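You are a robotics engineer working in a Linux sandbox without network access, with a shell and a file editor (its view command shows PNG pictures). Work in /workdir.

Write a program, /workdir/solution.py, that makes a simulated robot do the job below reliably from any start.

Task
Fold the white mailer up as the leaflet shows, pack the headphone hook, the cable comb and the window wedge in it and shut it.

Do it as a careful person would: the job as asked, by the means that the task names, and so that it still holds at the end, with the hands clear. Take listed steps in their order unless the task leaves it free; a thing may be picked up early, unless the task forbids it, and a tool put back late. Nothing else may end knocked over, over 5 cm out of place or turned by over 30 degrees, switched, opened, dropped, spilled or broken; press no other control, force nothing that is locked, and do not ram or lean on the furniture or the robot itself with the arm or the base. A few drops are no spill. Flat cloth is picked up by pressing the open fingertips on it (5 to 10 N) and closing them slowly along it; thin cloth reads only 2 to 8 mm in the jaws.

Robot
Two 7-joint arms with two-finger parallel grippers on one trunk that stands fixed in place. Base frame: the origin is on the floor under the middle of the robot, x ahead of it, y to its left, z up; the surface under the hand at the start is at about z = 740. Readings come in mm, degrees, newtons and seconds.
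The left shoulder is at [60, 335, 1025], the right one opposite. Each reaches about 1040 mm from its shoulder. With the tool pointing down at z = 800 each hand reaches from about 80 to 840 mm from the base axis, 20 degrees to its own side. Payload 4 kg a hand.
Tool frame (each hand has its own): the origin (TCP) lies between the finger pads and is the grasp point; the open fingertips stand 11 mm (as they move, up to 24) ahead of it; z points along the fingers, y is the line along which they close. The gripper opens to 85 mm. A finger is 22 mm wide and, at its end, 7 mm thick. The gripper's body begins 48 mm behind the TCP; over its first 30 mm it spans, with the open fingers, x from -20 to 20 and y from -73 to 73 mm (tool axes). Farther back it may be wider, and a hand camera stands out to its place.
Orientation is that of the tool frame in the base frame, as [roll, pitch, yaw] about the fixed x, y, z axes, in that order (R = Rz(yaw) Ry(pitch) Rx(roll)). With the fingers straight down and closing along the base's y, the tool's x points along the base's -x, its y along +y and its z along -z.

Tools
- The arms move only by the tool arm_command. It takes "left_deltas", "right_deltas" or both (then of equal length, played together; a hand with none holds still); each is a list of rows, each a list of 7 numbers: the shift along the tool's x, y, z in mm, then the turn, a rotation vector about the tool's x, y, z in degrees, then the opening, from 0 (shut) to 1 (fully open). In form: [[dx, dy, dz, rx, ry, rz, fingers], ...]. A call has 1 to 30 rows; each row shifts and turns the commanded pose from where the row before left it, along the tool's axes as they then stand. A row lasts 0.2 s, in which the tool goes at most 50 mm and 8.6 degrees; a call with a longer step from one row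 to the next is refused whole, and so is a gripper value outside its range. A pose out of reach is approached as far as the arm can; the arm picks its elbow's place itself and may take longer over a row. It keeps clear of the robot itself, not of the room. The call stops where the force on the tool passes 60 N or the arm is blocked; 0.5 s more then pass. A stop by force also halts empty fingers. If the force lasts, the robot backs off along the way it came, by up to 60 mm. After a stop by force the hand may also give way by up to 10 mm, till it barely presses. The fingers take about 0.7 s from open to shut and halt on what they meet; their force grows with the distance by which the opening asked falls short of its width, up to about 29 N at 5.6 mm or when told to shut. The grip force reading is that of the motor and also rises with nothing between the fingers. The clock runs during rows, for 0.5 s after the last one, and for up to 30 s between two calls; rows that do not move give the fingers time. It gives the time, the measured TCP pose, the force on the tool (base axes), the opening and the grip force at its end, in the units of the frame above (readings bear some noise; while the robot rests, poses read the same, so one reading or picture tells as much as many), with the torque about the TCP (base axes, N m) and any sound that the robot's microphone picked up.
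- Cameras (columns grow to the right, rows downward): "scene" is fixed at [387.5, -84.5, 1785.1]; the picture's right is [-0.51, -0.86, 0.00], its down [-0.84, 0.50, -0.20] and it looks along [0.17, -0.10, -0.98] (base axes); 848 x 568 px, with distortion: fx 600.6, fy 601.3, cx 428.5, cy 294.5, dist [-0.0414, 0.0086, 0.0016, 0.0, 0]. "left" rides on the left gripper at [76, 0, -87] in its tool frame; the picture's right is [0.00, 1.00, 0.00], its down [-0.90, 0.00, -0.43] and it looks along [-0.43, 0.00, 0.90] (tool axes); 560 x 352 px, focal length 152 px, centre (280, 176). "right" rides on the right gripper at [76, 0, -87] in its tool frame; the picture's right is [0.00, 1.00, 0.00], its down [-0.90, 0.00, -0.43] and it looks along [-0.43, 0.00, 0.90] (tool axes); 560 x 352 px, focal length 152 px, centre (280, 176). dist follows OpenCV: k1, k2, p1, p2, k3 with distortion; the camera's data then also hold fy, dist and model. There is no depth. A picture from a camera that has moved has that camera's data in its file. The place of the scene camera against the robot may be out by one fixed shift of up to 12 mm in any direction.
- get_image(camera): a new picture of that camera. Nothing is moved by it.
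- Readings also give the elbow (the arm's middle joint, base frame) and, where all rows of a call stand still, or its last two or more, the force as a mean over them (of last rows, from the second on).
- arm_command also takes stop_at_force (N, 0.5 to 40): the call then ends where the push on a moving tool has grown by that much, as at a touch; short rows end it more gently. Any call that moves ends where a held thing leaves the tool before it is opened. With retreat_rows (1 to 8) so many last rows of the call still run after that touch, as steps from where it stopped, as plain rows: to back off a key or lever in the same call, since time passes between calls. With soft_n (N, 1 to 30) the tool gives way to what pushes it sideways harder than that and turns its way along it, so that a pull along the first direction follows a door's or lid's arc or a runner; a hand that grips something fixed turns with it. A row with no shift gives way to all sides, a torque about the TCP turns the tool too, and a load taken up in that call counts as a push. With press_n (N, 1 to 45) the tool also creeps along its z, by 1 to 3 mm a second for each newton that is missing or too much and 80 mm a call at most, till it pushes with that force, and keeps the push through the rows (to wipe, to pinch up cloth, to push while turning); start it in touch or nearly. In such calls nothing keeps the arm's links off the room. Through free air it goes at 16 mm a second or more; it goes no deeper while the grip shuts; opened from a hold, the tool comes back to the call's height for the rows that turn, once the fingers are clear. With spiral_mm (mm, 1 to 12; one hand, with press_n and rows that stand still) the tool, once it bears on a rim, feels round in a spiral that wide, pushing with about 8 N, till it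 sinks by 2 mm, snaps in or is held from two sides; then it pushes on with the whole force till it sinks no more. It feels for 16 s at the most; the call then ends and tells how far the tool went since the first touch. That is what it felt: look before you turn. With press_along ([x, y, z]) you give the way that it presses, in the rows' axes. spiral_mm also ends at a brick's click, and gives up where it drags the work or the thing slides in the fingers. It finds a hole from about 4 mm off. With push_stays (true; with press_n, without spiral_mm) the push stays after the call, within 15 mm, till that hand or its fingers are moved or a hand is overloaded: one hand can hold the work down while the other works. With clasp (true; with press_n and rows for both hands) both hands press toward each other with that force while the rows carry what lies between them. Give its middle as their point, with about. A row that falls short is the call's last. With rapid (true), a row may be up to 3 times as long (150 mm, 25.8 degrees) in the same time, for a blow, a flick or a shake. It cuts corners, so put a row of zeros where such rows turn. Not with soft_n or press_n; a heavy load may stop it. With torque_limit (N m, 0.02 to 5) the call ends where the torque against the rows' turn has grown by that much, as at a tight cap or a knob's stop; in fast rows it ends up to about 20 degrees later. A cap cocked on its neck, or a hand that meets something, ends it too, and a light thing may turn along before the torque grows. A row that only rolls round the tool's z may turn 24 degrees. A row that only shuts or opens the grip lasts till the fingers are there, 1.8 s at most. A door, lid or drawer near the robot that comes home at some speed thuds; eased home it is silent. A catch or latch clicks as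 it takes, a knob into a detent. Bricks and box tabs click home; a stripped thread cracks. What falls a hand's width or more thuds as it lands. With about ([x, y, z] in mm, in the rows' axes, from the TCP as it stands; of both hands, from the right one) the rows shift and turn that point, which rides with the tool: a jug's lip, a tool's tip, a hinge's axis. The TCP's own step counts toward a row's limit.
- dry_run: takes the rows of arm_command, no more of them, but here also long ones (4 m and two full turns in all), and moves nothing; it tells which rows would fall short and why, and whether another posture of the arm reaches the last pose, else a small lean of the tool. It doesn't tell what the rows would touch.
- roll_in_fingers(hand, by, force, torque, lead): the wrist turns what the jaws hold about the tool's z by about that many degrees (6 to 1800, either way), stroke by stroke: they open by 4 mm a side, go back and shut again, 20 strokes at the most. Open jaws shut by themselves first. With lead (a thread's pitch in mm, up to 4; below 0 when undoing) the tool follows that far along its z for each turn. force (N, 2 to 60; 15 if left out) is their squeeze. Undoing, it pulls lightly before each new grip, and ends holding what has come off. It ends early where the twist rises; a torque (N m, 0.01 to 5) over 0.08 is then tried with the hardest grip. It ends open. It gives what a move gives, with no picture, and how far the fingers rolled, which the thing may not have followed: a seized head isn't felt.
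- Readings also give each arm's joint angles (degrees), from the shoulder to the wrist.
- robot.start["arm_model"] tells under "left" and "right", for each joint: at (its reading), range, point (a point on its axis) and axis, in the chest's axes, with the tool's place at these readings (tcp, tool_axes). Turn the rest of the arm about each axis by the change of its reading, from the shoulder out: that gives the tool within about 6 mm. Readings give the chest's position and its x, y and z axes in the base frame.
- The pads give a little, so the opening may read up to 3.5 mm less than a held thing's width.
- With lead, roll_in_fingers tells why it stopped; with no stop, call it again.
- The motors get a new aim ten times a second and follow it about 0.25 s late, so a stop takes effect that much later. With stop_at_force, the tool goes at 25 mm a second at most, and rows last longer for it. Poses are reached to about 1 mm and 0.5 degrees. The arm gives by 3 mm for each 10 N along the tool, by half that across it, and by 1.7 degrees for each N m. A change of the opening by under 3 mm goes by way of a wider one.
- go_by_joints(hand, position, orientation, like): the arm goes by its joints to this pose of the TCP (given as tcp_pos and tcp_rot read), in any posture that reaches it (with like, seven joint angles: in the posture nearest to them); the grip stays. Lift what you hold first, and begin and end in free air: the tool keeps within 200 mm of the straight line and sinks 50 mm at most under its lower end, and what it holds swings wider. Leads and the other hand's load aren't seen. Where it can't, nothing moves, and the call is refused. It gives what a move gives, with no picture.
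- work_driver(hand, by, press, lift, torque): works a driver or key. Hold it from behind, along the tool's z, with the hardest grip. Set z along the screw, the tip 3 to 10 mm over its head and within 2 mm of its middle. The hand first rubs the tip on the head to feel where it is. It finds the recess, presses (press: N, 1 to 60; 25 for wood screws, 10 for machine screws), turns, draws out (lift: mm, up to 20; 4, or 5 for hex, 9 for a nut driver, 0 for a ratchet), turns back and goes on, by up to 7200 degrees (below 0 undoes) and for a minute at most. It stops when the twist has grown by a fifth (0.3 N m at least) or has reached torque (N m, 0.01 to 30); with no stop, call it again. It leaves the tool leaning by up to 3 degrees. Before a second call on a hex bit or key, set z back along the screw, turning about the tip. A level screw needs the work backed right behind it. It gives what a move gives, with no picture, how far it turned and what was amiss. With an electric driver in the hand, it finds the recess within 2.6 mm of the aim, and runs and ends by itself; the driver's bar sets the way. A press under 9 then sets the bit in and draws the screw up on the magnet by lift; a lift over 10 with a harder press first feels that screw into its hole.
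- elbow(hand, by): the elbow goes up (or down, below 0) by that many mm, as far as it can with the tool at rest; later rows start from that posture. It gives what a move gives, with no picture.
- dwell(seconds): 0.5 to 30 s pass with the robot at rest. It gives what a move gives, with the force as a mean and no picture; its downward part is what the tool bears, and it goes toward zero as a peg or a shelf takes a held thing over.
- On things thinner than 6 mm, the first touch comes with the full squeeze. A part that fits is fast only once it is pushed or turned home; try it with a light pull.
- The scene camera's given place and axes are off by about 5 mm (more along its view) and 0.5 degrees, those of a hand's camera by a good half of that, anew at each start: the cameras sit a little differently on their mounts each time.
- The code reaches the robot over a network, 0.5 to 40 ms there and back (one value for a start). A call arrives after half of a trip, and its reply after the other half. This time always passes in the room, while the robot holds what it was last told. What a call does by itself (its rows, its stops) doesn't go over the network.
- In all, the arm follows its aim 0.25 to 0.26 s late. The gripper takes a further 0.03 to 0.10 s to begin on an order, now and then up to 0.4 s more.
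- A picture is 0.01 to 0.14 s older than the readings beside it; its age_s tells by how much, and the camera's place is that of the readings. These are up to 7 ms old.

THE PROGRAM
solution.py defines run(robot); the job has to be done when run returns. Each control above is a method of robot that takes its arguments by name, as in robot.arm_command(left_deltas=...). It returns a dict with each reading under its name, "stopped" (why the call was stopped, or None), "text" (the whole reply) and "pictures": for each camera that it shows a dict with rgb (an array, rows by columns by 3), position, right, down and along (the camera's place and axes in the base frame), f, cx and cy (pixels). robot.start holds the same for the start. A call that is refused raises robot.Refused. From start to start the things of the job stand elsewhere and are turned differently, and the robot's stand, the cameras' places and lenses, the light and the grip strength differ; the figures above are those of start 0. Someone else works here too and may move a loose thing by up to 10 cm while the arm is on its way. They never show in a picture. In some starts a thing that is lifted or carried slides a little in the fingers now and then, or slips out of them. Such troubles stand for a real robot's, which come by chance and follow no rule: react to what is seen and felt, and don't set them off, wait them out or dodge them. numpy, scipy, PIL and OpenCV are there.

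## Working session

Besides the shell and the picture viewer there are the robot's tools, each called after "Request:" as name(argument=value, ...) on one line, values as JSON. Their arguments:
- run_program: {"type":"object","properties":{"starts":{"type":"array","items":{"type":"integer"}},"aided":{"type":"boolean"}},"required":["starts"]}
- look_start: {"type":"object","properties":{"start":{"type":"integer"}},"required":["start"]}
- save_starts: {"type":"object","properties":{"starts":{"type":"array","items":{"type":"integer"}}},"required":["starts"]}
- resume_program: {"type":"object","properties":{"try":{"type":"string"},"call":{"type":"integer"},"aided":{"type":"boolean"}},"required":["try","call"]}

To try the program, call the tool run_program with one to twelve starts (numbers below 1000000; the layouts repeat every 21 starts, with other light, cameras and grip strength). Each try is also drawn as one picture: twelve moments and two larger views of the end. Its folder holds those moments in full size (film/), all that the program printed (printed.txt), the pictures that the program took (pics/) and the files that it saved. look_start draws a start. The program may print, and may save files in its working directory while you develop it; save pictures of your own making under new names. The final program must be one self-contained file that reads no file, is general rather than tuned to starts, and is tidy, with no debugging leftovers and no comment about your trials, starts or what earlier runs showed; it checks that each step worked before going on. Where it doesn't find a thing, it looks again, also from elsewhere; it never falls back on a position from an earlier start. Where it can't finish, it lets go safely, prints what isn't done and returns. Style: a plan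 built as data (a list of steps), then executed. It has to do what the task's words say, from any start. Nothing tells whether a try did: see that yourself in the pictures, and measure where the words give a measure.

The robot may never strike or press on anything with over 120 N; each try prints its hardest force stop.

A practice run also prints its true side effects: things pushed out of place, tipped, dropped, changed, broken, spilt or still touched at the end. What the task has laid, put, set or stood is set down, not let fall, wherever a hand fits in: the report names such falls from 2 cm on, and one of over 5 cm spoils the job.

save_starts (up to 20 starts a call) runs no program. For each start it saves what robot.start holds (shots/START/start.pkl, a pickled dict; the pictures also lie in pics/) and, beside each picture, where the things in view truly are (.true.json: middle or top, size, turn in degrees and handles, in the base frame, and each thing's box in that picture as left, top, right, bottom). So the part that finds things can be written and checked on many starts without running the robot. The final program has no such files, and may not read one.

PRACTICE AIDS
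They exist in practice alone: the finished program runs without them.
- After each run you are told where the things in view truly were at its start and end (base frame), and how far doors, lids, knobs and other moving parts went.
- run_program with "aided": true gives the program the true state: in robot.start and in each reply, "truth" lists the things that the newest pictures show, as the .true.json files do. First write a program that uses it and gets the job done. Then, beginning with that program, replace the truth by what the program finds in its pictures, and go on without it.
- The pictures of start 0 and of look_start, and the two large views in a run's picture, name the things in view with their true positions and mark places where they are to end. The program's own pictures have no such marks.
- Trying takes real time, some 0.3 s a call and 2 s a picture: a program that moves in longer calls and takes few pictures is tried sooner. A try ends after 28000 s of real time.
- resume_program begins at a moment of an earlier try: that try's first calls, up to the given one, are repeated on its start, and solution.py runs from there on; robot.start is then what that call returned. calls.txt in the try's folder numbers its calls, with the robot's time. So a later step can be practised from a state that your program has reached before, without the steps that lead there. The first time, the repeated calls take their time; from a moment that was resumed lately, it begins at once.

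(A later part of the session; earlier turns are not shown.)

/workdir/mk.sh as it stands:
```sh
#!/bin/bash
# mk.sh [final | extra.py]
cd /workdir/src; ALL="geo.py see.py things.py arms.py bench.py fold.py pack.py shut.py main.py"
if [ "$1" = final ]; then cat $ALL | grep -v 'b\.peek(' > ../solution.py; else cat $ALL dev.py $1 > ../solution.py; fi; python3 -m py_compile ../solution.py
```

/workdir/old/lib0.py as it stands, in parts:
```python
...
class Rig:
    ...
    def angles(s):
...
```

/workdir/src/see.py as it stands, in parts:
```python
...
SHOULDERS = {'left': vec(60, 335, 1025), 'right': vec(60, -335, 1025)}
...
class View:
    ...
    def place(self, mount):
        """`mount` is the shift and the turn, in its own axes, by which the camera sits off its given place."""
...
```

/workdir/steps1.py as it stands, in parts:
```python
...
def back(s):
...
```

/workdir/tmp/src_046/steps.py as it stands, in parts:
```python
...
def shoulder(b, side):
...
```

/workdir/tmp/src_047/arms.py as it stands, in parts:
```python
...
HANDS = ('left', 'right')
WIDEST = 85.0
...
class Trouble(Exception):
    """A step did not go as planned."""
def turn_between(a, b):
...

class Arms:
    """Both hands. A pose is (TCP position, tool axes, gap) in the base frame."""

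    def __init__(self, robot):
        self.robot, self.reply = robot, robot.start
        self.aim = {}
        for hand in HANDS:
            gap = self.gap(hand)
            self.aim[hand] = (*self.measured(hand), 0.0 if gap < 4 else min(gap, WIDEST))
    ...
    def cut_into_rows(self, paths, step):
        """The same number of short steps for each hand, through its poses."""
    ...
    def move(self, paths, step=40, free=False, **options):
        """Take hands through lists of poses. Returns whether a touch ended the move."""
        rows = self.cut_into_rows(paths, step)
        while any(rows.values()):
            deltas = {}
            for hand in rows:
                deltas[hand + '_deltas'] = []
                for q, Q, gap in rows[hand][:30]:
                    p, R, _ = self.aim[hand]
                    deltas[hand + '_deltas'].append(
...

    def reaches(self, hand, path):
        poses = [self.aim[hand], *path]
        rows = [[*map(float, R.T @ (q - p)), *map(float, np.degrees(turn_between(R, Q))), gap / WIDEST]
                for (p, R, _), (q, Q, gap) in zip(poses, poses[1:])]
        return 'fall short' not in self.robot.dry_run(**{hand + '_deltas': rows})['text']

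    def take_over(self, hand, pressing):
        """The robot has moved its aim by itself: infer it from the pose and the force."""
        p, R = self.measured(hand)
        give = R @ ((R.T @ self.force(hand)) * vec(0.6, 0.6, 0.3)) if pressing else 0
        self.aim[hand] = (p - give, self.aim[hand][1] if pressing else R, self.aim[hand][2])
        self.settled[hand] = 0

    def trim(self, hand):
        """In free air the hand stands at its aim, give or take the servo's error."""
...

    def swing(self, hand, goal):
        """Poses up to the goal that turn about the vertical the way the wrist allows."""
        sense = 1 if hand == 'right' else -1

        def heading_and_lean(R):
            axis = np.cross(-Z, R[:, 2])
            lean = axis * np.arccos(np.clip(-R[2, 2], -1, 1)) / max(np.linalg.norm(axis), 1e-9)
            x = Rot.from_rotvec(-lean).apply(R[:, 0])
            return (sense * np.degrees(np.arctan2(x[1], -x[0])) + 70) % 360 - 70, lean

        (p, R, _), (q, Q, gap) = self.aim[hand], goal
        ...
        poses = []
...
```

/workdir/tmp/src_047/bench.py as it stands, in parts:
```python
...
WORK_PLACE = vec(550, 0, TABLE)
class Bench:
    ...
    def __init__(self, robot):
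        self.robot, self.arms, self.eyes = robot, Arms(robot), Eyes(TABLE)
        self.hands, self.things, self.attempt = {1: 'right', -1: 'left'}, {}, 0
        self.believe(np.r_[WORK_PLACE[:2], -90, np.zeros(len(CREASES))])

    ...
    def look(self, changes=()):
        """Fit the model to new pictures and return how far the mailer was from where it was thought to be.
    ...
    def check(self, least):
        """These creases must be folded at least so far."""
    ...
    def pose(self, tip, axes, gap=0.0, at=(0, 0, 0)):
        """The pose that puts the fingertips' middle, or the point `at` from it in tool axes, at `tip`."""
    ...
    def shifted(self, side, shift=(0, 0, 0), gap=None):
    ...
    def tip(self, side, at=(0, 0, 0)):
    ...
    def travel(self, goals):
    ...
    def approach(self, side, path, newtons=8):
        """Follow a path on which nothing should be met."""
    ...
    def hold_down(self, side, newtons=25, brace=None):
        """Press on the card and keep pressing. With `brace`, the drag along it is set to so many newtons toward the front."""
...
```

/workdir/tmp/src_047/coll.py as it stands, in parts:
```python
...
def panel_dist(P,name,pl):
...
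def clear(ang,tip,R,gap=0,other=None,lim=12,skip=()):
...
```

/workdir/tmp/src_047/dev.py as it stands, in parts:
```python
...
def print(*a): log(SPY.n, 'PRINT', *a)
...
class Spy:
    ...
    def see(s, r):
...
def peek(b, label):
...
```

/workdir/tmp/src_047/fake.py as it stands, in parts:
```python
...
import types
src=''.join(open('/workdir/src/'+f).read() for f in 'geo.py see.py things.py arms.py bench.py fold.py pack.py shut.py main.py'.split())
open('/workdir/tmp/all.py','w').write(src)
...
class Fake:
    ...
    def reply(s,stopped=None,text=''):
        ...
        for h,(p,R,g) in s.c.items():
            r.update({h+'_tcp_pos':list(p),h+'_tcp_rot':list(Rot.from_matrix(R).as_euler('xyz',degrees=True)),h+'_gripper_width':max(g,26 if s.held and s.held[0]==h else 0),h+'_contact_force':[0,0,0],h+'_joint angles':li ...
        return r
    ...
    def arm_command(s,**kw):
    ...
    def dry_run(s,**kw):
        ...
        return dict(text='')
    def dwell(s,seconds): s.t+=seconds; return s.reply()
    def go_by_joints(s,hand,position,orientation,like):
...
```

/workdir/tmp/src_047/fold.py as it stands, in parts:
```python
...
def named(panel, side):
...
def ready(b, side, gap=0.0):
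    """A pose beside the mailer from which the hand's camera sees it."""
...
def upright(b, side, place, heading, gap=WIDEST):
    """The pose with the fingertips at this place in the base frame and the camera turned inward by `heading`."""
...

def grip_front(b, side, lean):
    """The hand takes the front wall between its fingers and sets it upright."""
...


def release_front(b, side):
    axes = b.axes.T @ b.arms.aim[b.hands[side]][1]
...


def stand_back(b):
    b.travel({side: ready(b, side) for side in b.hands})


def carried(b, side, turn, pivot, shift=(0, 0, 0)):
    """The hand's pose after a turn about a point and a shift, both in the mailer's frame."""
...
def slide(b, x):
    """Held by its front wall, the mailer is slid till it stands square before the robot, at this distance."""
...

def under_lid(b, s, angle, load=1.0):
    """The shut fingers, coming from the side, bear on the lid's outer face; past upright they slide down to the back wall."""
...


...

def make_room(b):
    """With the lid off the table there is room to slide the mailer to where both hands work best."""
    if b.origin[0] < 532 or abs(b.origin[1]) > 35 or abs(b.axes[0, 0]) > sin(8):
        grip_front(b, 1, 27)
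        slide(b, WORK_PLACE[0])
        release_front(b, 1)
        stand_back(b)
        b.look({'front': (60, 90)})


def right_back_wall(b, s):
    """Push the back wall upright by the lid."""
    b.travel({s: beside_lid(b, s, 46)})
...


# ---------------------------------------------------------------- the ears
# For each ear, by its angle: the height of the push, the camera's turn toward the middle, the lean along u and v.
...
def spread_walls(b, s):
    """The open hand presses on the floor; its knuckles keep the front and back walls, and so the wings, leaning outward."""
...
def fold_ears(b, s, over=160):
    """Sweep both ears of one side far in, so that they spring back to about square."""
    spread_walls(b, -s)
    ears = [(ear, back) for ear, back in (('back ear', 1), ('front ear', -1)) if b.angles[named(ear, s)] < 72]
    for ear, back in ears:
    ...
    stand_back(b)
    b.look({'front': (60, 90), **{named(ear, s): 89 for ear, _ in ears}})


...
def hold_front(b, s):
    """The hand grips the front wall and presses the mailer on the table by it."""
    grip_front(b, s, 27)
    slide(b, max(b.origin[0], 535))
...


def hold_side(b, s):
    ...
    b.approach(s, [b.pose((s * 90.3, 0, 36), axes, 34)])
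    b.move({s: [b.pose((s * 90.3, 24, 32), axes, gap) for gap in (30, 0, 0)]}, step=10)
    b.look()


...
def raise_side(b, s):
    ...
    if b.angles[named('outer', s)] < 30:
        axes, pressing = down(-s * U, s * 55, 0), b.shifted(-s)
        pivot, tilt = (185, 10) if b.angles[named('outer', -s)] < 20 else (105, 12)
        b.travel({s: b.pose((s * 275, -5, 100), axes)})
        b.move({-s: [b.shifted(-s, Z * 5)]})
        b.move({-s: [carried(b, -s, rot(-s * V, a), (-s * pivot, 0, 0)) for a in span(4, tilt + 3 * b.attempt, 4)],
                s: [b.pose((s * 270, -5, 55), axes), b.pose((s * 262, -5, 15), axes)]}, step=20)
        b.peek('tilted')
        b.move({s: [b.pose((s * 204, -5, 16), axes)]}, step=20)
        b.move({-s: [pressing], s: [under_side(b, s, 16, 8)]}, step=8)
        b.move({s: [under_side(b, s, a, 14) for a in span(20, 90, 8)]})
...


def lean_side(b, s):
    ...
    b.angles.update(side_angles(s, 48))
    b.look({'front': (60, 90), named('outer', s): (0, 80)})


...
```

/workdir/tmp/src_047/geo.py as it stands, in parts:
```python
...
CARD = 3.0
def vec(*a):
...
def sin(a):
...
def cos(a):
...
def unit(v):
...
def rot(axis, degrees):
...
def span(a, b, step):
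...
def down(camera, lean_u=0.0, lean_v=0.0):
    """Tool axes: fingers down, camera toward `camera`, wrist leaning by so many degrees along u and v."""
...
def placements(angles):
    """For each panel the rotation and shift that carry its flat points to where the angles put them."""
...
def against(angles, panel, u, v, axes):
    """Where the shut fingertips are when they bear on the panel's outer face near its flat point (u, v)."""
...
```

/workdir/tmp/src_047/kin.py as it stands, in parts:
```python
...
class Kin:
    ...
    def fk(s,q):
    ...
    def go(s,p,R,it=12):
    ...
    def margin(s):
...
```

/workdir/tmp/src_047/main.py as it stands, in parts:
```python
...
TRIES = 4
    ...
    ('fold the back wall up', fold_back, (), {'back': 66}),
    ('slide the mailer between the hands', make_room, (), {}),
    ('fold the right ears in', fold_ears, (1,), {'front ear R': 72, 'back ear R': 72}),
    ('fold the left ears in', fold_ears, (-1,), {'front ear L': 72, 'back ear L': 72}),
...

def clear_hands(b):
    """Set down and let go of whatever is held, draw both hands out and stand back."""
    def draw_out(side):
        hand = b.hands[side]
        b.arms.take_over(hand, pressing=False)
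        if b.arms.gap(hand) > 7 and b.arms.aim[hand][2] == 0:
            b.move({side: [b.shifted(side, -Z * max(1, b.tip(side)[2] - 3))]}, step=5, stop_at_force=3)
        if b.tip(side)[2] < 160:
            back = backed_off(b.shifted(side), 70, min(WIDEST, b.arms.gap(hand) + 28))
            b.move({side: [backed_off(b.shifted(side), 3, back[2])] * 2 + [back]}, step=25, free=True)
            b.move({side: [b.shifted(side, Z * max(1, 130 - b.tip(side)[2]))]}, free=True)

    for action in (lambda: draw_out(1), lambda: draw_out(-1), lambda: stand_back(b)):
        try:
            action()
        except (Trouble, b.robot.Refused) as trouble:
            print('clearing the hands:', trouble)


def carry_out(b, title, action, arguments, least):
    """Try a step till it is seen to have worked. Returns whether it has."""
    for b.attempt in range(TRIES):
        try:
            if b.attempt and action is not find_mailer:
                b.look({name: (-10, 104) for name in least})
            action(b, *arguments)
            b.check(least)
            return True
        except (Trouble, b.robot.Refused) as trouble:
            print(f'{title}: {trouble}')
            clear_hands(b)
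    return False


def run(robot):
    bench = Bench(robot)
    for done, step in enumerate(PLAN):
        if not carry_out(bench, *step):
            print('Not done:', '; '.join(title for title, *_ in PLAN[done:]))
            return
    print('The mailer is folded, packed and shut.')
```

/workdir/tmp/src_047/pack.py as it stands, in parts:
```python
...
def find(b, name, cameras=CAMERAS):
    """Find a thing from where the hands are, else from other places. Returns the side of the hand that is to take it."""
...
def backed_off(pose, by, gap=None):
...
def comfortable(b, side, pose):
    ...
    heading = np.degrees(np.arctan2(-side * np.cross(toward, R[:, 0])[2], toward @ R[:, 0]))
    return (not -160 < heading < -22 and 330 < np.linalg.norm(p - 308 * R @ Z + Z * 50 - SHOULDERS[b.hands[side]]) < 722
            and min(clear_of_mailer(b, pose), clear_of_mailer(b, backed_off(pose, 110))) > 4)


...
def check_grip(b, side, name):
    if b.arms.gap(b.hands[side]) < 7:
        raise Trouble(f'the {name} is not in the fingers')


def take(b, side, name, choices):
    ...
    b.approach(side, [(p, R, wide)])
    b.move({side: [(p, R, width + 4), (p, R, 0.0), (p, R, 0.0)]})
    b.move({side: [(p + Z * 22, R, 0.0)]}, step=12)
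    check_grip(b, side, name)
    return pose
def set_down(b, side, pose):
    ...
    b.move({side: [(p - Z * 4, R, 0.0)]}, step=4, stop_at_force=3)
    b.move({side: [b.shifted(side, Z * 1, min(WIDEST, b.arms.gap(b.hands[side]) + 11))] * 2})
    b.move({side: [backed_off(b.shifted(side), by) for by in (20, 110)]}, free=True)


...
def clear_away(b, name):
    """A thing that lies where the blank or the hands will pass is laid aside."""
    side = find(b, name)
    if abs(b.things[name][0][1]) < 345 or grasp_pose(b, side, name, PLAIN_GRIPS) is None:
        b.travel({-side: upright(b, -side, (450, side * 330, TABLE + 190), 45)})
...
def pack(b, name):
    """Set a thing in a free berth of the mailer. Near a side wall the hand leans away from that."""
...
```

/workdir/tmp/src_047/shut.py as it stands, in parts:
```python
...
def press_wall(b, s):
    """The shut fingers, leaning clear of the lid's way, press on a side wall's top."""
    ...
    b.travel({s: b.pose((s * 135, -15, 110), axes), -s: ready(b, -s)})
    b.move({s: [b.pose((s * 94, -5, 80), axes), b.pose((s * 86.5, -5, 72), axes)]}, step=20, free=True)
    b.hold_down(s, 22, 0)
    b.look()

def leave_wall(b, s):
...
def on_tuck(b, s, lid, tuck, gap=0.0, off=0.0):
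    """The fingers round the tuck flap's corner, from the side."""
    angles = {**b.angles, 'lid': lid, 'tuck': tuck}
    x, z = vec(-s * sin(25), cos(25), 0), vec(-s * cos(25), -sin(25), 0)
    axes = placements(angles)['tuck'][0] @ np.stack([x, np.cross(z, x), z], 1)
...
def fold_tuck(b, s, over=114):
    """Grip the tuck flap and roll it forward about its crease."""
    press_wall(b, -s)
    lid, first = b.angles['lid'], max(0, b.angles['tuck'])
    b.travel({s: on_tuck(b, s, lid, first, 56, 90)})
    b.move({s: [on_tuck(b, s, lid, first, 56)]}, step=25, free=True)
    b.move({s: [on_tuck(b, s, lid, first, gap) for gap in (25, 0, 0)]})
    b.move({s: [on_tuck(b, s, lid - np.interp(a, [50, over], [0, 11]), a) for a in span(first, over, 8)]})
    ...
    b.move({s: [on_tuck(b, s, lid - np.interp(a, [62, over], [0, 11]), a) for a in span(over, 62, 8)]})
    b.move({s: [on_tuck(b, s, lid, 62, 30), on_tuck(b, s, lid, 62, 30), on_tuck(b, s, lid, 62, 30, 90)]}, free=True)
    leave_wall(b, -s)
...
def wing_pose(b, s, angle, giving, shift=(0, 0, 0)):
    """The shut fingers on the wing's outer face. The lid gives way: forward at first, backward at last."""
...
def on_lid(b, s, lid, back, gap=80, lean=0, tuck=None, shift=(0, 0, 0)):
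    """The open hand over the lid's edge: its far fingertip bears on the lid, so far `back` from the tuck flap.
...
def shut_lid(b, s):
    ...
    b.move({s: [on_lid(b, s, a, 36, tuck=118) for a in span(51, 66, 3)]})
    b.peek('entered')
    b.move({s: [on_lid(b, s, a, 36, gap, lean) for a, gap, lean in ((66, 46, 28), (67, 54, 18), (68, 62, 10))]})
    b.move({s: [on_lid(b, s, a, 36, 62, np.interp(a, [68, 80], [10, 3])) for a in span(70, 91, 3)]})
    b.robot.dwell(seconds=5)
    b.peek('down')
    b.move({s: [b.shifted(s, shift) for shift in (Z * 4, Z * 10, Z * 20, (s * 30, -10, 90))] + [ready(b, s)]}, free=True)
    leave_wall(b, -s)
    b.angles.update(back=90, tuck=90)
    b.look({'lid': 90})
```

View /workdir/runs/047_start9/film.png

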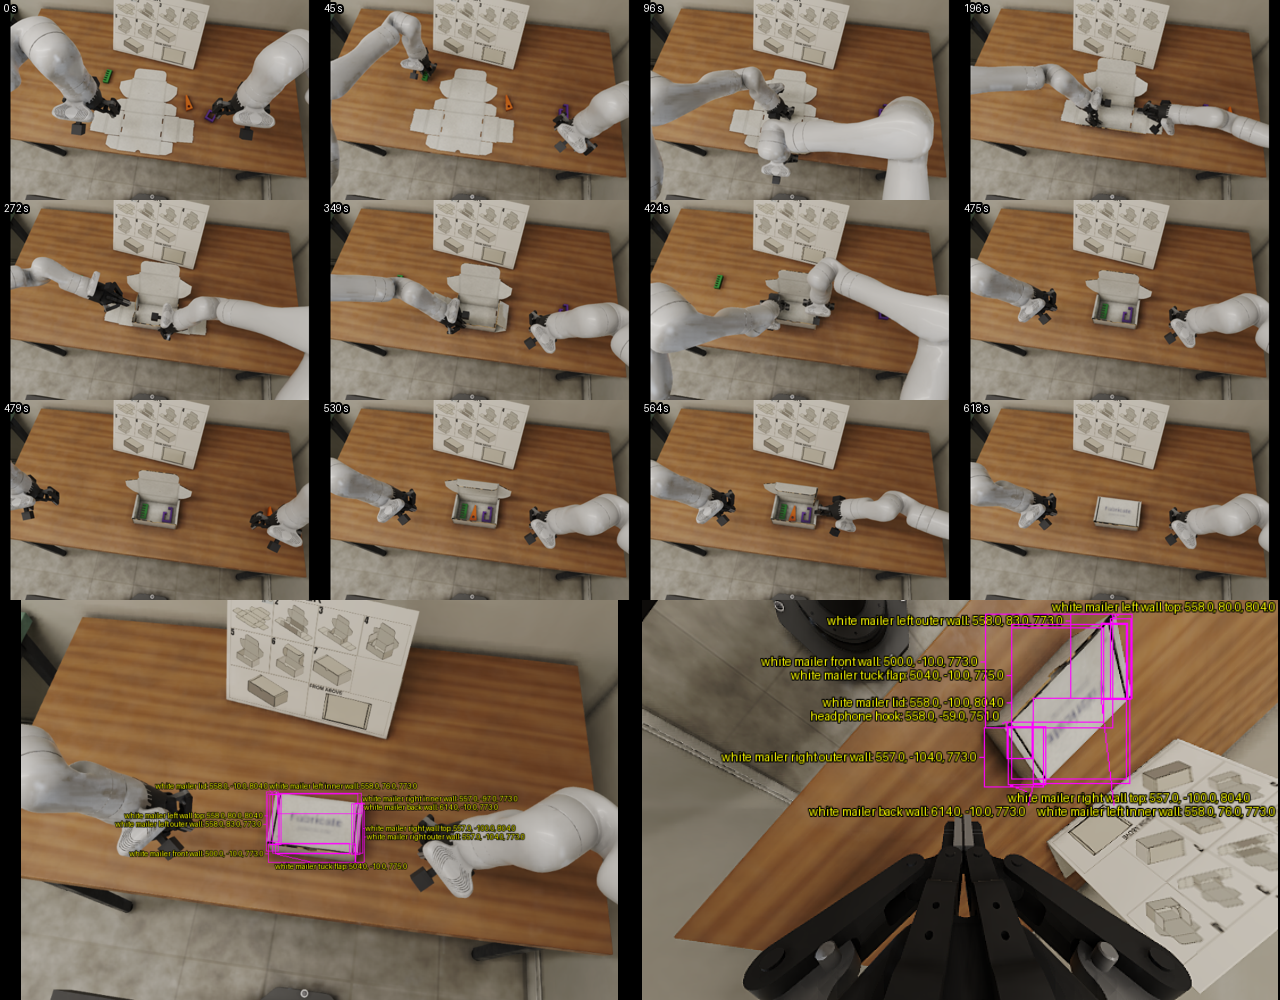

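```bash
cd /workdir/src
python3 - <<'E'
def sub(f,a,b,n=1):
    s=open(f).read(); assert s.count(a)>=1,(f,a); open(f,'w').write(s.replace(a,b) if n==0 else s.replace(a,b,n))
def between(f,a,b,new):
    s=open(f).read(); i=s.index(a); j=s.index(b,i); open(f,'w').write(s[:i]+new+s[j:])

# ---- arms
sub('arms.py','''class Arms:''','''def wrist(hand, pose):
    """Where the wrist is at this pose, from the shoulder."""
    return pose[0] - 308 * pose[1] @ Z - SHOULDERS[hand]


def within_reach(hand, pose):
    """The nearest pose at which the elbow is neither quite straight nor quite shut."""
    arm = wrist(hand, pose)
    return pose[0] - arm + unit(arm) * np.clip(np.linalg.norm(arm), 275, 726), *pose[1:]


class Arms:''')
between('arms.py','''        """Take hands through lists of poses.''','''    def reaches(''','''        """Take hands through lists of poses, through `free` air or not. Returns whether a touch ended the move."""
        if free:
            paths = {hand: [within_reach(hand, pose) for pose in path] for hand, path in paths.items()}
        rows = self.cut_into_rows(paths, step)
        while any(rows.values()):
            self.reply = self.robot.arm_command(**{hand + '_deltas': self.deltas(hand, rows[hand][:30]) for hand in rows}, **options)
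            text, stopped = self.reply['text'], self.reply['stopped']
            short = 'out of reach' in text
            self.clicks += text.count('click')
            named_row = re.search(r'row (\\d+)', text) if stopped or short else None
            done = int(named_row.group(1)) if named_row else 30
            for hand in rows:
                self.aim[hand] = rows[hand][:max(1, done)][-1]
                if stopped or short or 'press_n' in options:
                    self.take_over(hand, pressing=not (stopped or short))
            if short:
                raise Trouble('a pose is out of reach')
            if stopped and 'left the tool' not in text:
                if 'stop_at_force' in options:
                    return True
                raise Trouble('the hand met something: ' + str(stopped))
            if stopped:
                rows = self.cut_into_rows({hand: rows[hand][min(done, len(rows[hand]) - 1):] for hand in rows}, step)
            else:
                rows = {hand: rows[hand][30:] for hand in rows}
        if free:
            for hand in paths:
                self.trim(hand)
        return False

    def deltas(self, hand, path):
        poses = [self.aim[hand], *path]
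        return [[*map(float, R.T @ (q - p)), *map(float, np.degrees(turn_between(R, Q))), gap / WIDEST]
                for (p, R, _), (q, Q, gap) in zip(poses, poses[1:])]

''')
between('arms.py','''        poses = [self.aim[hand], *path]
        rows = ''','''    def take_over''','''        return 'fall short' not in self.robot.dry_run(**{hand + '_deltas': self.deltas(hand, path)})['text']

''')
sub('arms.py','''    def swing(self''','''    def lift_elbow(self, hand, height):
        sunk = height - self.reply[hand + '_elbow'][2]
        if sunk > 45:
            self.reply = self.robot.elbow(hand=hand, by=float(sunk))

    def swing(self''')
sub('pack.py','''330 < np.linalg.norm(p - 308 * R @ Z + Z * 50 - SHOULDERS[b.hands[side]]) < 722''','''330 < np.linalg.norm(wrist(b.hands[side], pose) + Z * 50) < 722''')

# ---- fold
between('fold.py','def grip_front(','def release_front','''def grip_front(b, side, lean=27, u=42):
    """The hand takes the front wall between its fingers and sets it upright."""
    def astride_front(gap, z=26):
        return b.pose((side * u, np.interp(gap, [12, 66], [-56.4, -66]), z), down(-side * U, side * lean), gap)

    b.travel({side: astride_front(66, 100), -side: ready(b, -side)})
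    b.approach(side, [astride_front(66)])
    b.move({side: [astride_front(gap) for gap in (50, 34, 20, 8, 0, 0)]})
    if b.arms.gap(b.hands[side]) < CARD / 2:
        raise Trouble('the front wall is not in the fingers')
    b.angles['front'] = 90


''')
sub('fold.py','''    b.travel({side: ready(b, side) for side in b.hands})
''','''    b.travel({side: ready(b, side) for side in b.hands})
    for hand in HANDS:
        b.arms.lift_elbow(hand, 1385)
''')
between('fold.py','def under_lid(','# ---------------------------------------------------------------- the ears','''def under_lid(b, angle, bend=0.0, shift=(0, 0, 0)):
    """The right hand's shut fingers bear on the lid from the side. They roll with it, so the wing stays on their flat side."""
    turn = np.interp(angle, [8, 90], [90, 0])
    axes = down(-V * cos(turn) - U * sin(turn), np.interp(angle, [45, 90], [62, 55]), np.interp(angle, [20, 60], [-5, 5]))
    return b.pose(against({'back': angle, 'lid': bend}, 'lid', 68, 163, axes) + vec(*shift), axes)


def behind_tuck(b, angle, bend=0.0, shift=(0, 0, 0)):
    """They bear on the tuck flap, clear of the wing; well past upright they slide down to the back wall."""
    axes = down(V, np.interp(angle, [45, 105, 150], [55, 40, 30]), np.interp(angle, [45, 105, 150], [-20, 15, 10]))
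    u, v = np.interp(angle, [105, 140], [60, 35]), np.interp(angle, [105, 144], [250, 114])
    panel = 'tuck' if v > 232 else 'lid' if v > 124 else 'back'
    return b.pose(against({'back': angle, 'lid': bend}, panel, u, v, axes) + vec(*shift), axes)


def lift_back(b, up_to=92):
    """One hand tilts the blank by its front wall, so that the other gets under the lid and can bend the back wall up."""
    axes, holder, tilt = down(-U, 62, -5), down(-V, -25, -12), 17 + 2 * b.attempt
    grip_front(b, -1, 8, -10)
    slide(b, np.clip(530, b.origin[0] - 70, b.origin[0] - (0 if b.attempt else 10) - 40 * abs(b.axes[0, 0])))
    b.travel({1: b.pose((200, 130, 110), axes)})
    b.move({-1: [carried(b, -1, rot(-V, a), (-160, 0, 0)) for a in span(6, tilt, 7)], 1: [b.pose((175, 160, 70), axes)]})
    b.peek('tilted')
    b.move({1: [b.pose((140, 162, 52), axes), b.pose((66, 165, 17), axes)]}, step=25)
    b.move({-1: [carried(b, -1, rot(V, tilt - 10), (-160, 0, 0))]}, step=10)
    release_front(b, -1)
    b.move({-1: [b.pose((-30, 5, 125), holder), b.pose((-30, 5, 40), holder)]})
    b.move({-1: [b.pose((-30, 5, 10), holder)]}, step=8)
    b.hold_down(-1, 22)
    b.look({'front': (60, 84), 'back': (0, 36), 'lid': (-6, 12), 'wing R': (0, 36)})
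    b.move({1: [under_lid(b, a, 6) for a in span(20, up_to, 8)]})
    b.robot.dwell(seconds=2)
    b.peek('back up')
    b.move({1: [under_lid(b, a) for a in span(up_to, 32, 12)]})
    b.move({-1: [b.shifted(-1, (0, 0, 25)), b.shifted(-1, (-90, -10, 110))],
            1: [under_lid(b, 32, 0, (45, 0, 12)), under_lid(b, 32, 0, (105, 0, 55))]}, free=True)
    b.look({'back': 46, 'front': (60, 84), 'wing R': (0, 36)})
    b.check({'back': 36})


def reach_behind_tuck(b):
    """Bring the right hand's fingers round the wing to where they are to push the tuck flap. Returns the angle for that place."""
    first = min(b.angles['back'] + b.angles['lid'] * 0.7 - 7, 70)
    b.travel({1: behind_tuck(b, first, 0, (130, -20, 40))})
    b.move({1: [behind_tuck(b, first, 0, (70, 0, 20)), behind_tuck(b, first)]}, free=True)
    return first


def fold_back(b, over=154):
    """Fold the back wall, with the lid, far past upright and hold it there."""
    holder = down(U, -48, 0)
    if b.angles['back'] < 36:
        lift_back(b)
    b.travel({-1: b.pose((-165, -4, 110), holder, WIDEST)})
    b.move({-1: [b.pose((-160, -4, 20), holder, WIDEST)]}, free=True)
    b.hold_down(-1, 31)
    first = reach_behind_tuck(b)
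    b.move({1: [behind_tuck(b, a, np.interp(a, [first, first + 20, 105, 140], [0, 10, 10, 0])) for a in span(first, over, 5)]})
    b.robot.dwell(seconds=8)
    b.peek('back over')
    b.move({1: [behind_tuck(b, a) for a in span(over, 72, 8)]})
    b.move({-1: [b.shifted(-1, (0, 0, 25)), b.shifted(-1, (-20, -20, 130))],
            1: [b.shifted(1, (80, 0, 25)), b.shifted(1, (140, -60, 25))]}, step=48, free=True)
    stand_back(b)
    b.look({'back': 84, 'front': (60, 84), 'wing R': (-30, 36), 'back ear L': (-36, 24), 'back ear R': (-36, 24)})


def make_room(b):
    """Once the lid is off the table, the mailer is kept square and where both hands work best."""
    def astray():
        return not 532 < b.origin[0] < 600 or abs(b.origin[1]) > 38 or abs(b.axes[0, 0]) > sin(6)

    if astray():
        grip_front(b, 1)
        slide(b, WORK_PLACE[0])
        release_front(b, 1)
        stand_back(b)
        b.look()
        if astray():
            raise Trouble('the mailer has not followed the hand')


def right_back_wall(b):
    """Push the back wall upright by the tuck flap."""
    first = reach_behind_tuck(b)
    b.move({1: [behind_tuck(b, a, 3) for a in span(first, 90, 6)]})
    b.peek('righted')
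    b.move({1: [behind_tuck(b, 72), behind_tuck(b, 72, 0, (80, 0, 25)), behind_tuck(b, 72, 0, (140, -60, 25))]}, step=48, free=True)
    b.travel({1: ready(b, 1)})
    b.look({'back': 86})


''')
sub('fold.py','''    spread_walls(b, -s)
''','''    make_room(b)
    spread_walls(b, -s)
''')
sub('fold.py','grip_front(b, s, 27)','grip_front(b, s)')
sub('fold.py','right_back_wall(b, s)\n    if','right_back_wall(b)\n    if')
sub('fold.py',"b.look({'front': (60, 90), **{","b.look({'front': (60, 84), **{")
sub('fold.py',"b.look({'front': (60, 90), named('outer'","b.look({'front': (60, 84), named('outer'")
sub('fold.py',"(s * 90.3, 24, 32)","(s * 90.3, 29, 32)")
between('fold.py',"        axes, pressing = down(-s * U, s * 55, 0)","        b.move({-s: [pressing]",'''        axes, pressing = down(-s * U, s * 55, 0), b.shifted(-s)
        b.travel({s: b.pose((s * 275, -28, 100), axes)})
        b.move({-s: [b.shifted(-s, Z * 5)]})
        b.move({-s: [carried(b, -s, rot(-s * V, 9 * f), (-s * 42, 0, 0), Z * f * (38 + 4 * b.attempt)) for f in (0.33, 0.67, 1)],
                s: [b.pose((s * 270, -28, 55), axes), b.pose((s * 262, -28, 13), axes)]}, step=20)
        b.peek('tilted')
        b.move({s: [b.pose((s * 204, -28, 14), axes)]}, step=20)
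''')

# ---- pack, shut
sub('pack.py','''    b.move({side: [(p, R, width + 4), (p, R, 0.0), (p, R, 0.0)]})
''','''    b.move({side: [(p, R, width + 4), (p, R, 0.0), (p, R, 0.0)]})
    b.carrier = side
''')
sub('pack.py','''    b.move({side: [b.shifted(side, Z * 1, min(WIDEST, b.arms.gap(b.hands[side]) + 11))] * 2})
''','''    b.move({side: [b.shifted(side, Z * 1, min(WIDEST, b.arms.gap(b.hands[side]) + 11))] * 2})
    b.carrier = None
''')
sub('pack.py','''    if b.arms.gap(b.hands[side]) < 7:
''','''    if b.arms.gap(b.hands[side]) < 7:
        b.carrier = None
''')
sub('pack.py','''    side = find(b, name)
    if in_mailer''','''    make_room(b)
    side = find(b, name)
    if in_mailer''')
sub('bench.py',"self.hands, self.things, self.attempt = {1: 'right', -1: 'left'}, {}, 0","self.hands, self.things, self.attempt, self.carrier = {1: 'right', -1: 'left'}, {}, 0, None")
sub('shut.py','''b.pose((s * 86.5, -5, 72), axes)]}, step=20, free=True)
    b.hold_down(s, 22, 0)
''','''b.pose((s * 87, -5, 72), axes)]}, step=20, free=True)
    b.hold_down(s, 22, 0)
    if b.tip(s)[2] < 56:
        raise Trouble('the fingers have slid off the side wall')
''')
sub('shut.py',"x, z = vec(-s * sin(25), cos(25), 0)","x, z = vec(s * sin(25), -cos(25), 0)")
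sub('shut.py','''    press_wall(b, -s)
    lid, first = b.angles['lid'], max(0, b.angles['tuck'])
    b.travel({s: on_tuck(b, s, lid, first, 56, 90)})
''','''    make_room(b)
    press_wall(b, -s)
    lid, first = b.angles['lid'], max(0, b.angles['tuck'])
    b.travel({s: on_tuck(b, s, lid, first, 56, 110)})
    b.arms.lift_elbow(b.hands[s], 1280)
''')
sub('shut.py',"on_tuck(b, s, lid, 62, 30, 90)]}","on_tuck(b, s, lid, 62, 30, 110)]}")
sub('shut.py','''    press_wall(b, -s)
    b.travel({s: wing_pose(b, s, 0, False, (s * 75, 22, 20))})
    b.move({s: [wing_pose(b, s, 0, False, (0, 22, 0))]}, free=True)
    b.move({s: [wing_pose(b, s, a, True) for a in span(12, over, 12)]})
''','''    make_room(b)
    press_wall(b, -s)
    first = min(0, b.angles[named('wing', s)])
    b.travel({s: wing_pose(b, s, first, False, (s * 75, 22, 20))})
    b.move({s: [wing_pose(b, s, first, False, (0, 22, 0))]}, free=True)
    b.move({s: [wing_pose(b, s, a, a > 0) for a in span(first + 12, over, 12)]})
''')
between('shut.py',"    b.peek('entered')","    b.angles.update(back=90",'''    b.peek('entered')
    leave_wall(b, -s)
    b.move({s: [on_lid(b, s, a, 36, gap, lean) for a, gap, lean in ((66, 46, 28), (67, 54, 18), (68, 62, 10))]})
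    b.move({s: [on_lid(b, s, a, 36, 62, np.interp(a, [68, 80], [10, 3])) for a in span(70, 91, 3)]})
    b.robot.dwell(seconds=5)
    b.peek('down')
    b.move({s: [b.shifted(s, shift) for shift in (Z * 4, Z * 10, Z * 20, (s * 30, -10, 90))] + [ready(b, s)]}, free=True)
    b.travel({side: b.pose((side * 175, 50, 35), down(-V, side * 50)) for side in b.hands})
''')
sub('shut.py',"    b.look({'lid': 90})\n","    b.look({'lid': 90})\n    stand_back(b)\n")

# ---- main
sub('main.py',"    ('slide the mailer between the hands', make_room, (), {}),\n","")
between('main.py','def clear_hands','def run(','''def clear_hands(b):
    """Set down and let go of whatever is held, draw both hands out and stand back."""
    def lower():
        if b.carrier:
            b.move({b.carrier: [b.shifted(b.carrier, -Z * max(1, b.tip(b.carrier)[2] - 3))]}, step=5, stop_at_force=3)

    def draw_out():
        gaps = {side: min(WIDEST, b.arms.gap(hand) + 22) for side, hand in b.hands.items()}
        b.move({side: [backed_off(b.shifted(side), by, gaps[side]) for by in (3, 3, 110 * (b.tip(side)[2] < 250))]
                for side in b.hands}, step=25, free=True)

    def rise():
        b.move({side: [b.shifted(side, Z * max(1, 130 - b.tip(side)[2]))] for side in b.hands}, free=True)

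    for hand in HANDS:
        b.arms.take_over(hand, pressing=False)
    for action in (lower, draw_out, rise, lambda: stand_back(b)):
        try:
            action()
        except (Trouble, b.robot.Refused) as trouble:
            print('clearing the hands:', trouble)
    b.carrier = None


def carry_out(b, title, action, arguments, least):
    """Try a step till it is seen to have worked. Returns whether it has."""
    for b.attempt in range(TRIES):
        try:
            if b.attempt and action is not find_mailer:
                b.look({name: (-60 if 'wing' in name else -10, 104) for name in least})
            action(b, *arguments)
            b.check(least)
            return True
        except (Trouble, b.robot.Refused) as trouble:
            print(f'{title}: {trouble}')
            clear_hands(b)
    return False


''')
sub('fold.py','''    holder = down(U, -48, 0)
''','''    holder = down(U, -48, 0)
    if b.angles['back'] > 76:
        return
''')
sub('fake.py',"h+'_grasp_force':0,","h+'_grasp_force':0,h+'_elbow':list(s.k[h].fk(s.k[h].q)[2][3]),")
sub('fake.py',"max(g,26 if s.held and s.held[0]==h else 0)","max(g,26 if s.held and s.held[0]==h else 3)")
sub('fake.py',"    def dwell(",'''    def elbow(s,hand,by):
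        k=s.k[hand]; z=k.fk(k.q)[2][3,2]+by
        for i in range(60):
            x,Q,P,A=k.fk(k.q)
            if P[3,2]>z or k.margin().min()<3: break
            J=np.vstack([np.cross(A,x-P).T/300,A.T]); n=np.linalg.svd(J)[2][-1]; n*=np.sign(k.fk(k.q+n)[2][3,2]-P[3,2]); k.q=k.q+2*n; k.go(*s.c[hand][:2])
        return s.reply()
    def dwell(''')
E
grep -n "'left the tool'" -A2 arms.py | head; grep -h -E "left the tool|stopped in row" ../runs/04[67]*/log.txt | sed 's/.*\(stopped in row\)/\1/' | cut -c1-100 | sed 's/[0-9]\+/N/g' | sort | uniq -c; time C=1 python3 -u fake.py 9 10
```

```text
82:            if stopped and 'left the tool' not in text:
83-                if 'stop_at_force' in options:
84-                    return True
      1 stopped in row N 
    102 stopped in row N (
     12 stopped in row N (left hand): the held thing left the tool; the commanded pose is now the measured o
      4 stopped in row N (right hand): the arm was blocked (upper arm on something outside); the commanded 
      2 stopped in row N (right hand): the arm was blocked; the commanded pose is now the measured one
      2 stopped in row N (right hand): the force on the tool passed its limit at N N (the readings are from
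     10 stopped in row N (right hand): the held thing left the tool; the commanded pose is now the measured 
   spread_walls@1001 card 0 l:link/lid 2/9 
   spread_walls@1001 card 2 r:link/back 8/9 
   right_back_wall@986 card 0 r:pad/tuck 4/18 
   latch_side@1164 card 0 r:pad/outer R 1/2 
   latch_side@1164 card 0 l:link/top L 1/2 
   press_wall@1379 card 1 l:pad/top L 4/5 
   press_wall@1379 card 1 l:pad/top L 4/5 
   press_wall@1379 card 1 r:pad/top R 4/5 
   press_wall@1379 card 1 r:pad/top R 4/5 
   shut_lid@1457 card 0 l:palm/tuck 9/10 
9 t=529  [take: joint=0(r7@1284)] [press_wall: joint=0(l7@1378)] [fold_wing: joint=0(r7@1430)] hook>[ 626 -390] comb>[680 390] wedge>[ 630 -510]
10 t=521  [take: joint=0(r7@1284)] [set_aside: joint=1(l7@1325)] [set_down: joint=1(l7@1303)] [roll_side: joint=0(r7@1138)] [press_wall: joint=0(l7@1378)] [fold_wing: joint=0(r7@1430)] comb>[680 390] wedge>[ 633 -470]
real	1m11.113s
user	1m11.037s
sys	0m2.300s
```

```bash
cd /workdir/src; cat > t4.py <<'E'
import types,coll
from geo import *
src=''.join(open('/workdir/src/'+f).read() for f in 'geo.py see.py things.py arms.py bench.py fold.py pack.py shut.py main.py'.split())
sol=types.ModuleType('sol'); exec(src,sol.__dict__)
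np.set_printoptions(precision=0,suppress=True)
class B:
    angles={}
    def pose(s,tip,axes,gap=0,at=(0,0,0)): return vec(*tip),axes,gap
b=B()
hold=(vec(-30,5,3),down(-V,-25,-12),0)
print('holder',coll.clear({'front':78,'back':92,'lid':8},*hold,lim=25))
for a in (20,32,45,60,75,92):
    p=sol.under_lid(b,a,6); P,L=coll.hand(*p)
    w=next(w for w in range(-20,90,2) if all(coll.panel_dist(P,'wing R',placements({'back':a,'lid':6,'wing R':x})).min()>0.8 for x in (w,w+4,w+8)))
    print(a,p[0],'wing',w,coll.clear({'front':78,'back':a,'lid':6,'wing R':w},*p,other=hold,lim=14))
hold=(vec(-160,-4,10),down(U,-48,0),85)
for a in (29,40,60,80,100,110,120,130,140,150,154):
    L=np.interp(a,[40,60,105,140],[0,10,10,0]); p=sol.behind_tuck(b,a,L)
    print(a,p[0],coll.clear({'front':78,'back':a,'lid':L,'wing R':0,'back ear R':-28*(a>140)},*p,other=hold,lim=18))
for sh in ((130,-20,40),(70,0,20),(0,0,0)):
    for B_ in (36,46,72): p=sol.behind_tuck(b,B_-7,0,sh); print(B_,sh,coll.clear({'back':B_},*p,lim=15))
b.angles={'back':88,'front':90,'outer R':90,'top R':90,'inner R':90}
for t in (0,40,80,114):
    l=-4-np.interp(t,[50,114],[0,11]); p=sol.on_tuck(b,1,l,t); print(t,p[0],coll.clear({**b.angles,'lid':l,'tuck':t,'wing R':15},*p,lim=25))
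p=sol.on_tuck(b,1,-4,0,56); print(coll.clear({**b.angles,'lid':-4,'wing R':15},*p,lim=25))
E
python3 t4.py; cd ..; for i in 1 3 4 6 8 11 13 17 19; do :; done; cd src; time python3 -u fake.py 1 4 5 8 11 12 13 17 19 20 | sed -E 's/ \[(take|press_wall|fold_wing|roll_side|set_down|set_aside): joint=[0-9]\([lr]7@[0-9]+\)\]//g'
```

```text
holder floor/pad:0 floor/link:10 front/base:20 front/cam:7 lid/base:19 tuck/base:22 front ear L/base:24 front ear L/cam:8 wing L/base:17 table/link:13
1 t=532  hook>[ 554 -390] comb>[680 390] wedge>[ 670 -390]
4 t=538  hook>[ 679 -390] comb>[620 390] wedge>[ 570 -390]
5 t=521  hook>[ 554 -390] comb>[680 390]
8 t=569  [lift_front: joint=4(r4@806)] [fold_front: joint=4(r4@849)] hook>[ 554 -390] comb>[560 390] wedge>[ 670 -390]
11 t=532  hook>[ 683 -390] comb>[683 390] wedge>[ 693 -510]
12 t=532  hook>[ 626 -390] comb>[680 390] wedge>[ 550 -510]
13 t=532  [lift_back: joint=0(r7@927)] hook>[ 672 -390] comb>[680 390] wedge>[ 550 -430]
17 t=518  comb>[620 390] wedge>[ 684 -510]
19 t=533  hook>[ 626 -390] comb>[620 390] wedge>[ 690 -510]
20 t=536  hook>[ 686 -390] comb>[680 390] wedge>[ 553 -390]Traceback (most recent call last):
  File "/workdir/src/t4.py", line 14, in <module>
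    w=next(w for w in range(-20,90,2) if all(coll.panel_dist(P,'wing R',placements({'back':a,'lid':6,'wing R':x})).min()>0.8 for x in (w,w+4,w+8)))
StopIteration

real	0m16.225s
user	0m31.192s
sys	0m0.079s
```

```bash
cd /workdir/src; sed -i "s/coll.panel_dist(P,'wing R'/coll.panel_dist(P[P[:,0]>88],'wing R'/" t4.py; python3 t4.py
```

```text
holder floor/pad:0 floor/link:10 front/base:20 front/cam:7 lid/base:19 tuck/base:22 front ear L/base:24 front ear L/cam:8 wing L/base:17 table/link:13
20 [ 68. 164.  23.] wing 56 lid/pad:1 lid/link:0 wing R/pad:3 wing R/link:0 HAND pad-pad:166
32 [ 68. 156.  46.] wing 56 lid/pad:0 lid/link:0 wing R/pad:1 wing R/link:0 HAND pad-link:158
45 [ 68. 143.  68.] wing 50 lid/pad:1 lid/link:1 wing R/pad:0 wing R/link:0 wing R/base:13 HAND pad-link:147
60 [ 68. 121.  89.] wing 42 lid/pad:0 lid/link:1 wing R/pad:1 wing R/link:1 wing R/base:13 HAND pad-link:130
75 [ 68.  94. 103.] wing 32 lid/pad:0 lid/link:2 wing R/pad:0 wing R/link:0 wing R/base:14 HAND pad-link:110
92 [ 68.  61. 109.] wing 14 lid/pad:0 lid/link:4 wing R/pad:1 wing R/link:2 wing R/palm:12 HAND pad-link:89
29 [ 60. 248.  56.] lid/link:9 tuck/link:0 wing R/link:15 wing R/base:15 HAND pad-pad:285
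40 [ 60. 234.  91.] lid/link:16 tuck/link:0 HAND pad-pad:283
60 [ 60. 161. 169.] tuck/pad:10 tuck/link:0 HAND pad-cam:252
80 [ 60.  80. 194.] lid/pad:17 tuck/pad:0 tuck/link:0 HAND pad-cam:226
100 [ 60.  12. 190.] tuck/pad:0 tuck/link:7 HAND pad-cam:219
110 [ 56. -10. 165.] lid/pad:5 lid/link:16 tuck/pad:0 tuck/link:7 HAND pad-cam:210
120 [ 49. -12. 126.] lid/pad:0 lid/link:7 tuck/link:16 wing R/link:10 HAND pad-cam:202
130 [42. -7. 88.] lid/pad:0 lid/link:9 wing R/link:12 HAND link-cam:200
140 [35.  7. 54.] back/pad:7 lid/pad:0 lid/link:10 wing R/link:15 HAND link-cam:186
150 [35.  9. 35.] back/pad:0 back/link:12 lid/pad:0 lid/link:9 wing R/link:18 HAND link-cam:182
154 [35.  7. 31.] back/pad:0 back/link:12 lid/pad:0 lid/link:10 HAND link-cam:182
36 (130, -20, 40) 
46 (130, -20, 40) 
72 (130, -20, 40) 
36 (70, 0, 20) 
46 (70, 0, 20) 
72 (70, 0, 20) 
36 (0, 0, 0) lid/link:13 tuck/link:6 wing R/base:15
46 (0, 0, 0) tuck/link:6
72 (0, 0, 0) 
0 [ 54.  73. 201.] lid/pad:18 tuck/pad:0 tuck/link:0
40 [ 54.  54. 197.] lid/pad:17 tuck/pad:0 tuck/link:0
80 [ 54.  53. 182.] lid/pad:17 tuck/pad:0 tuck/link:0 wing R/link:24
114 [ 54.  62. 166.] lid/pad:13 lid/link:17 tuck/pad:0 tuck/link:0 wing R/pad:21 wing R/link:2 wing R/palm:15 wing R/base:15
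```

```bash
cd /workdir; ./mk.sh
```

```text
(no output)
```

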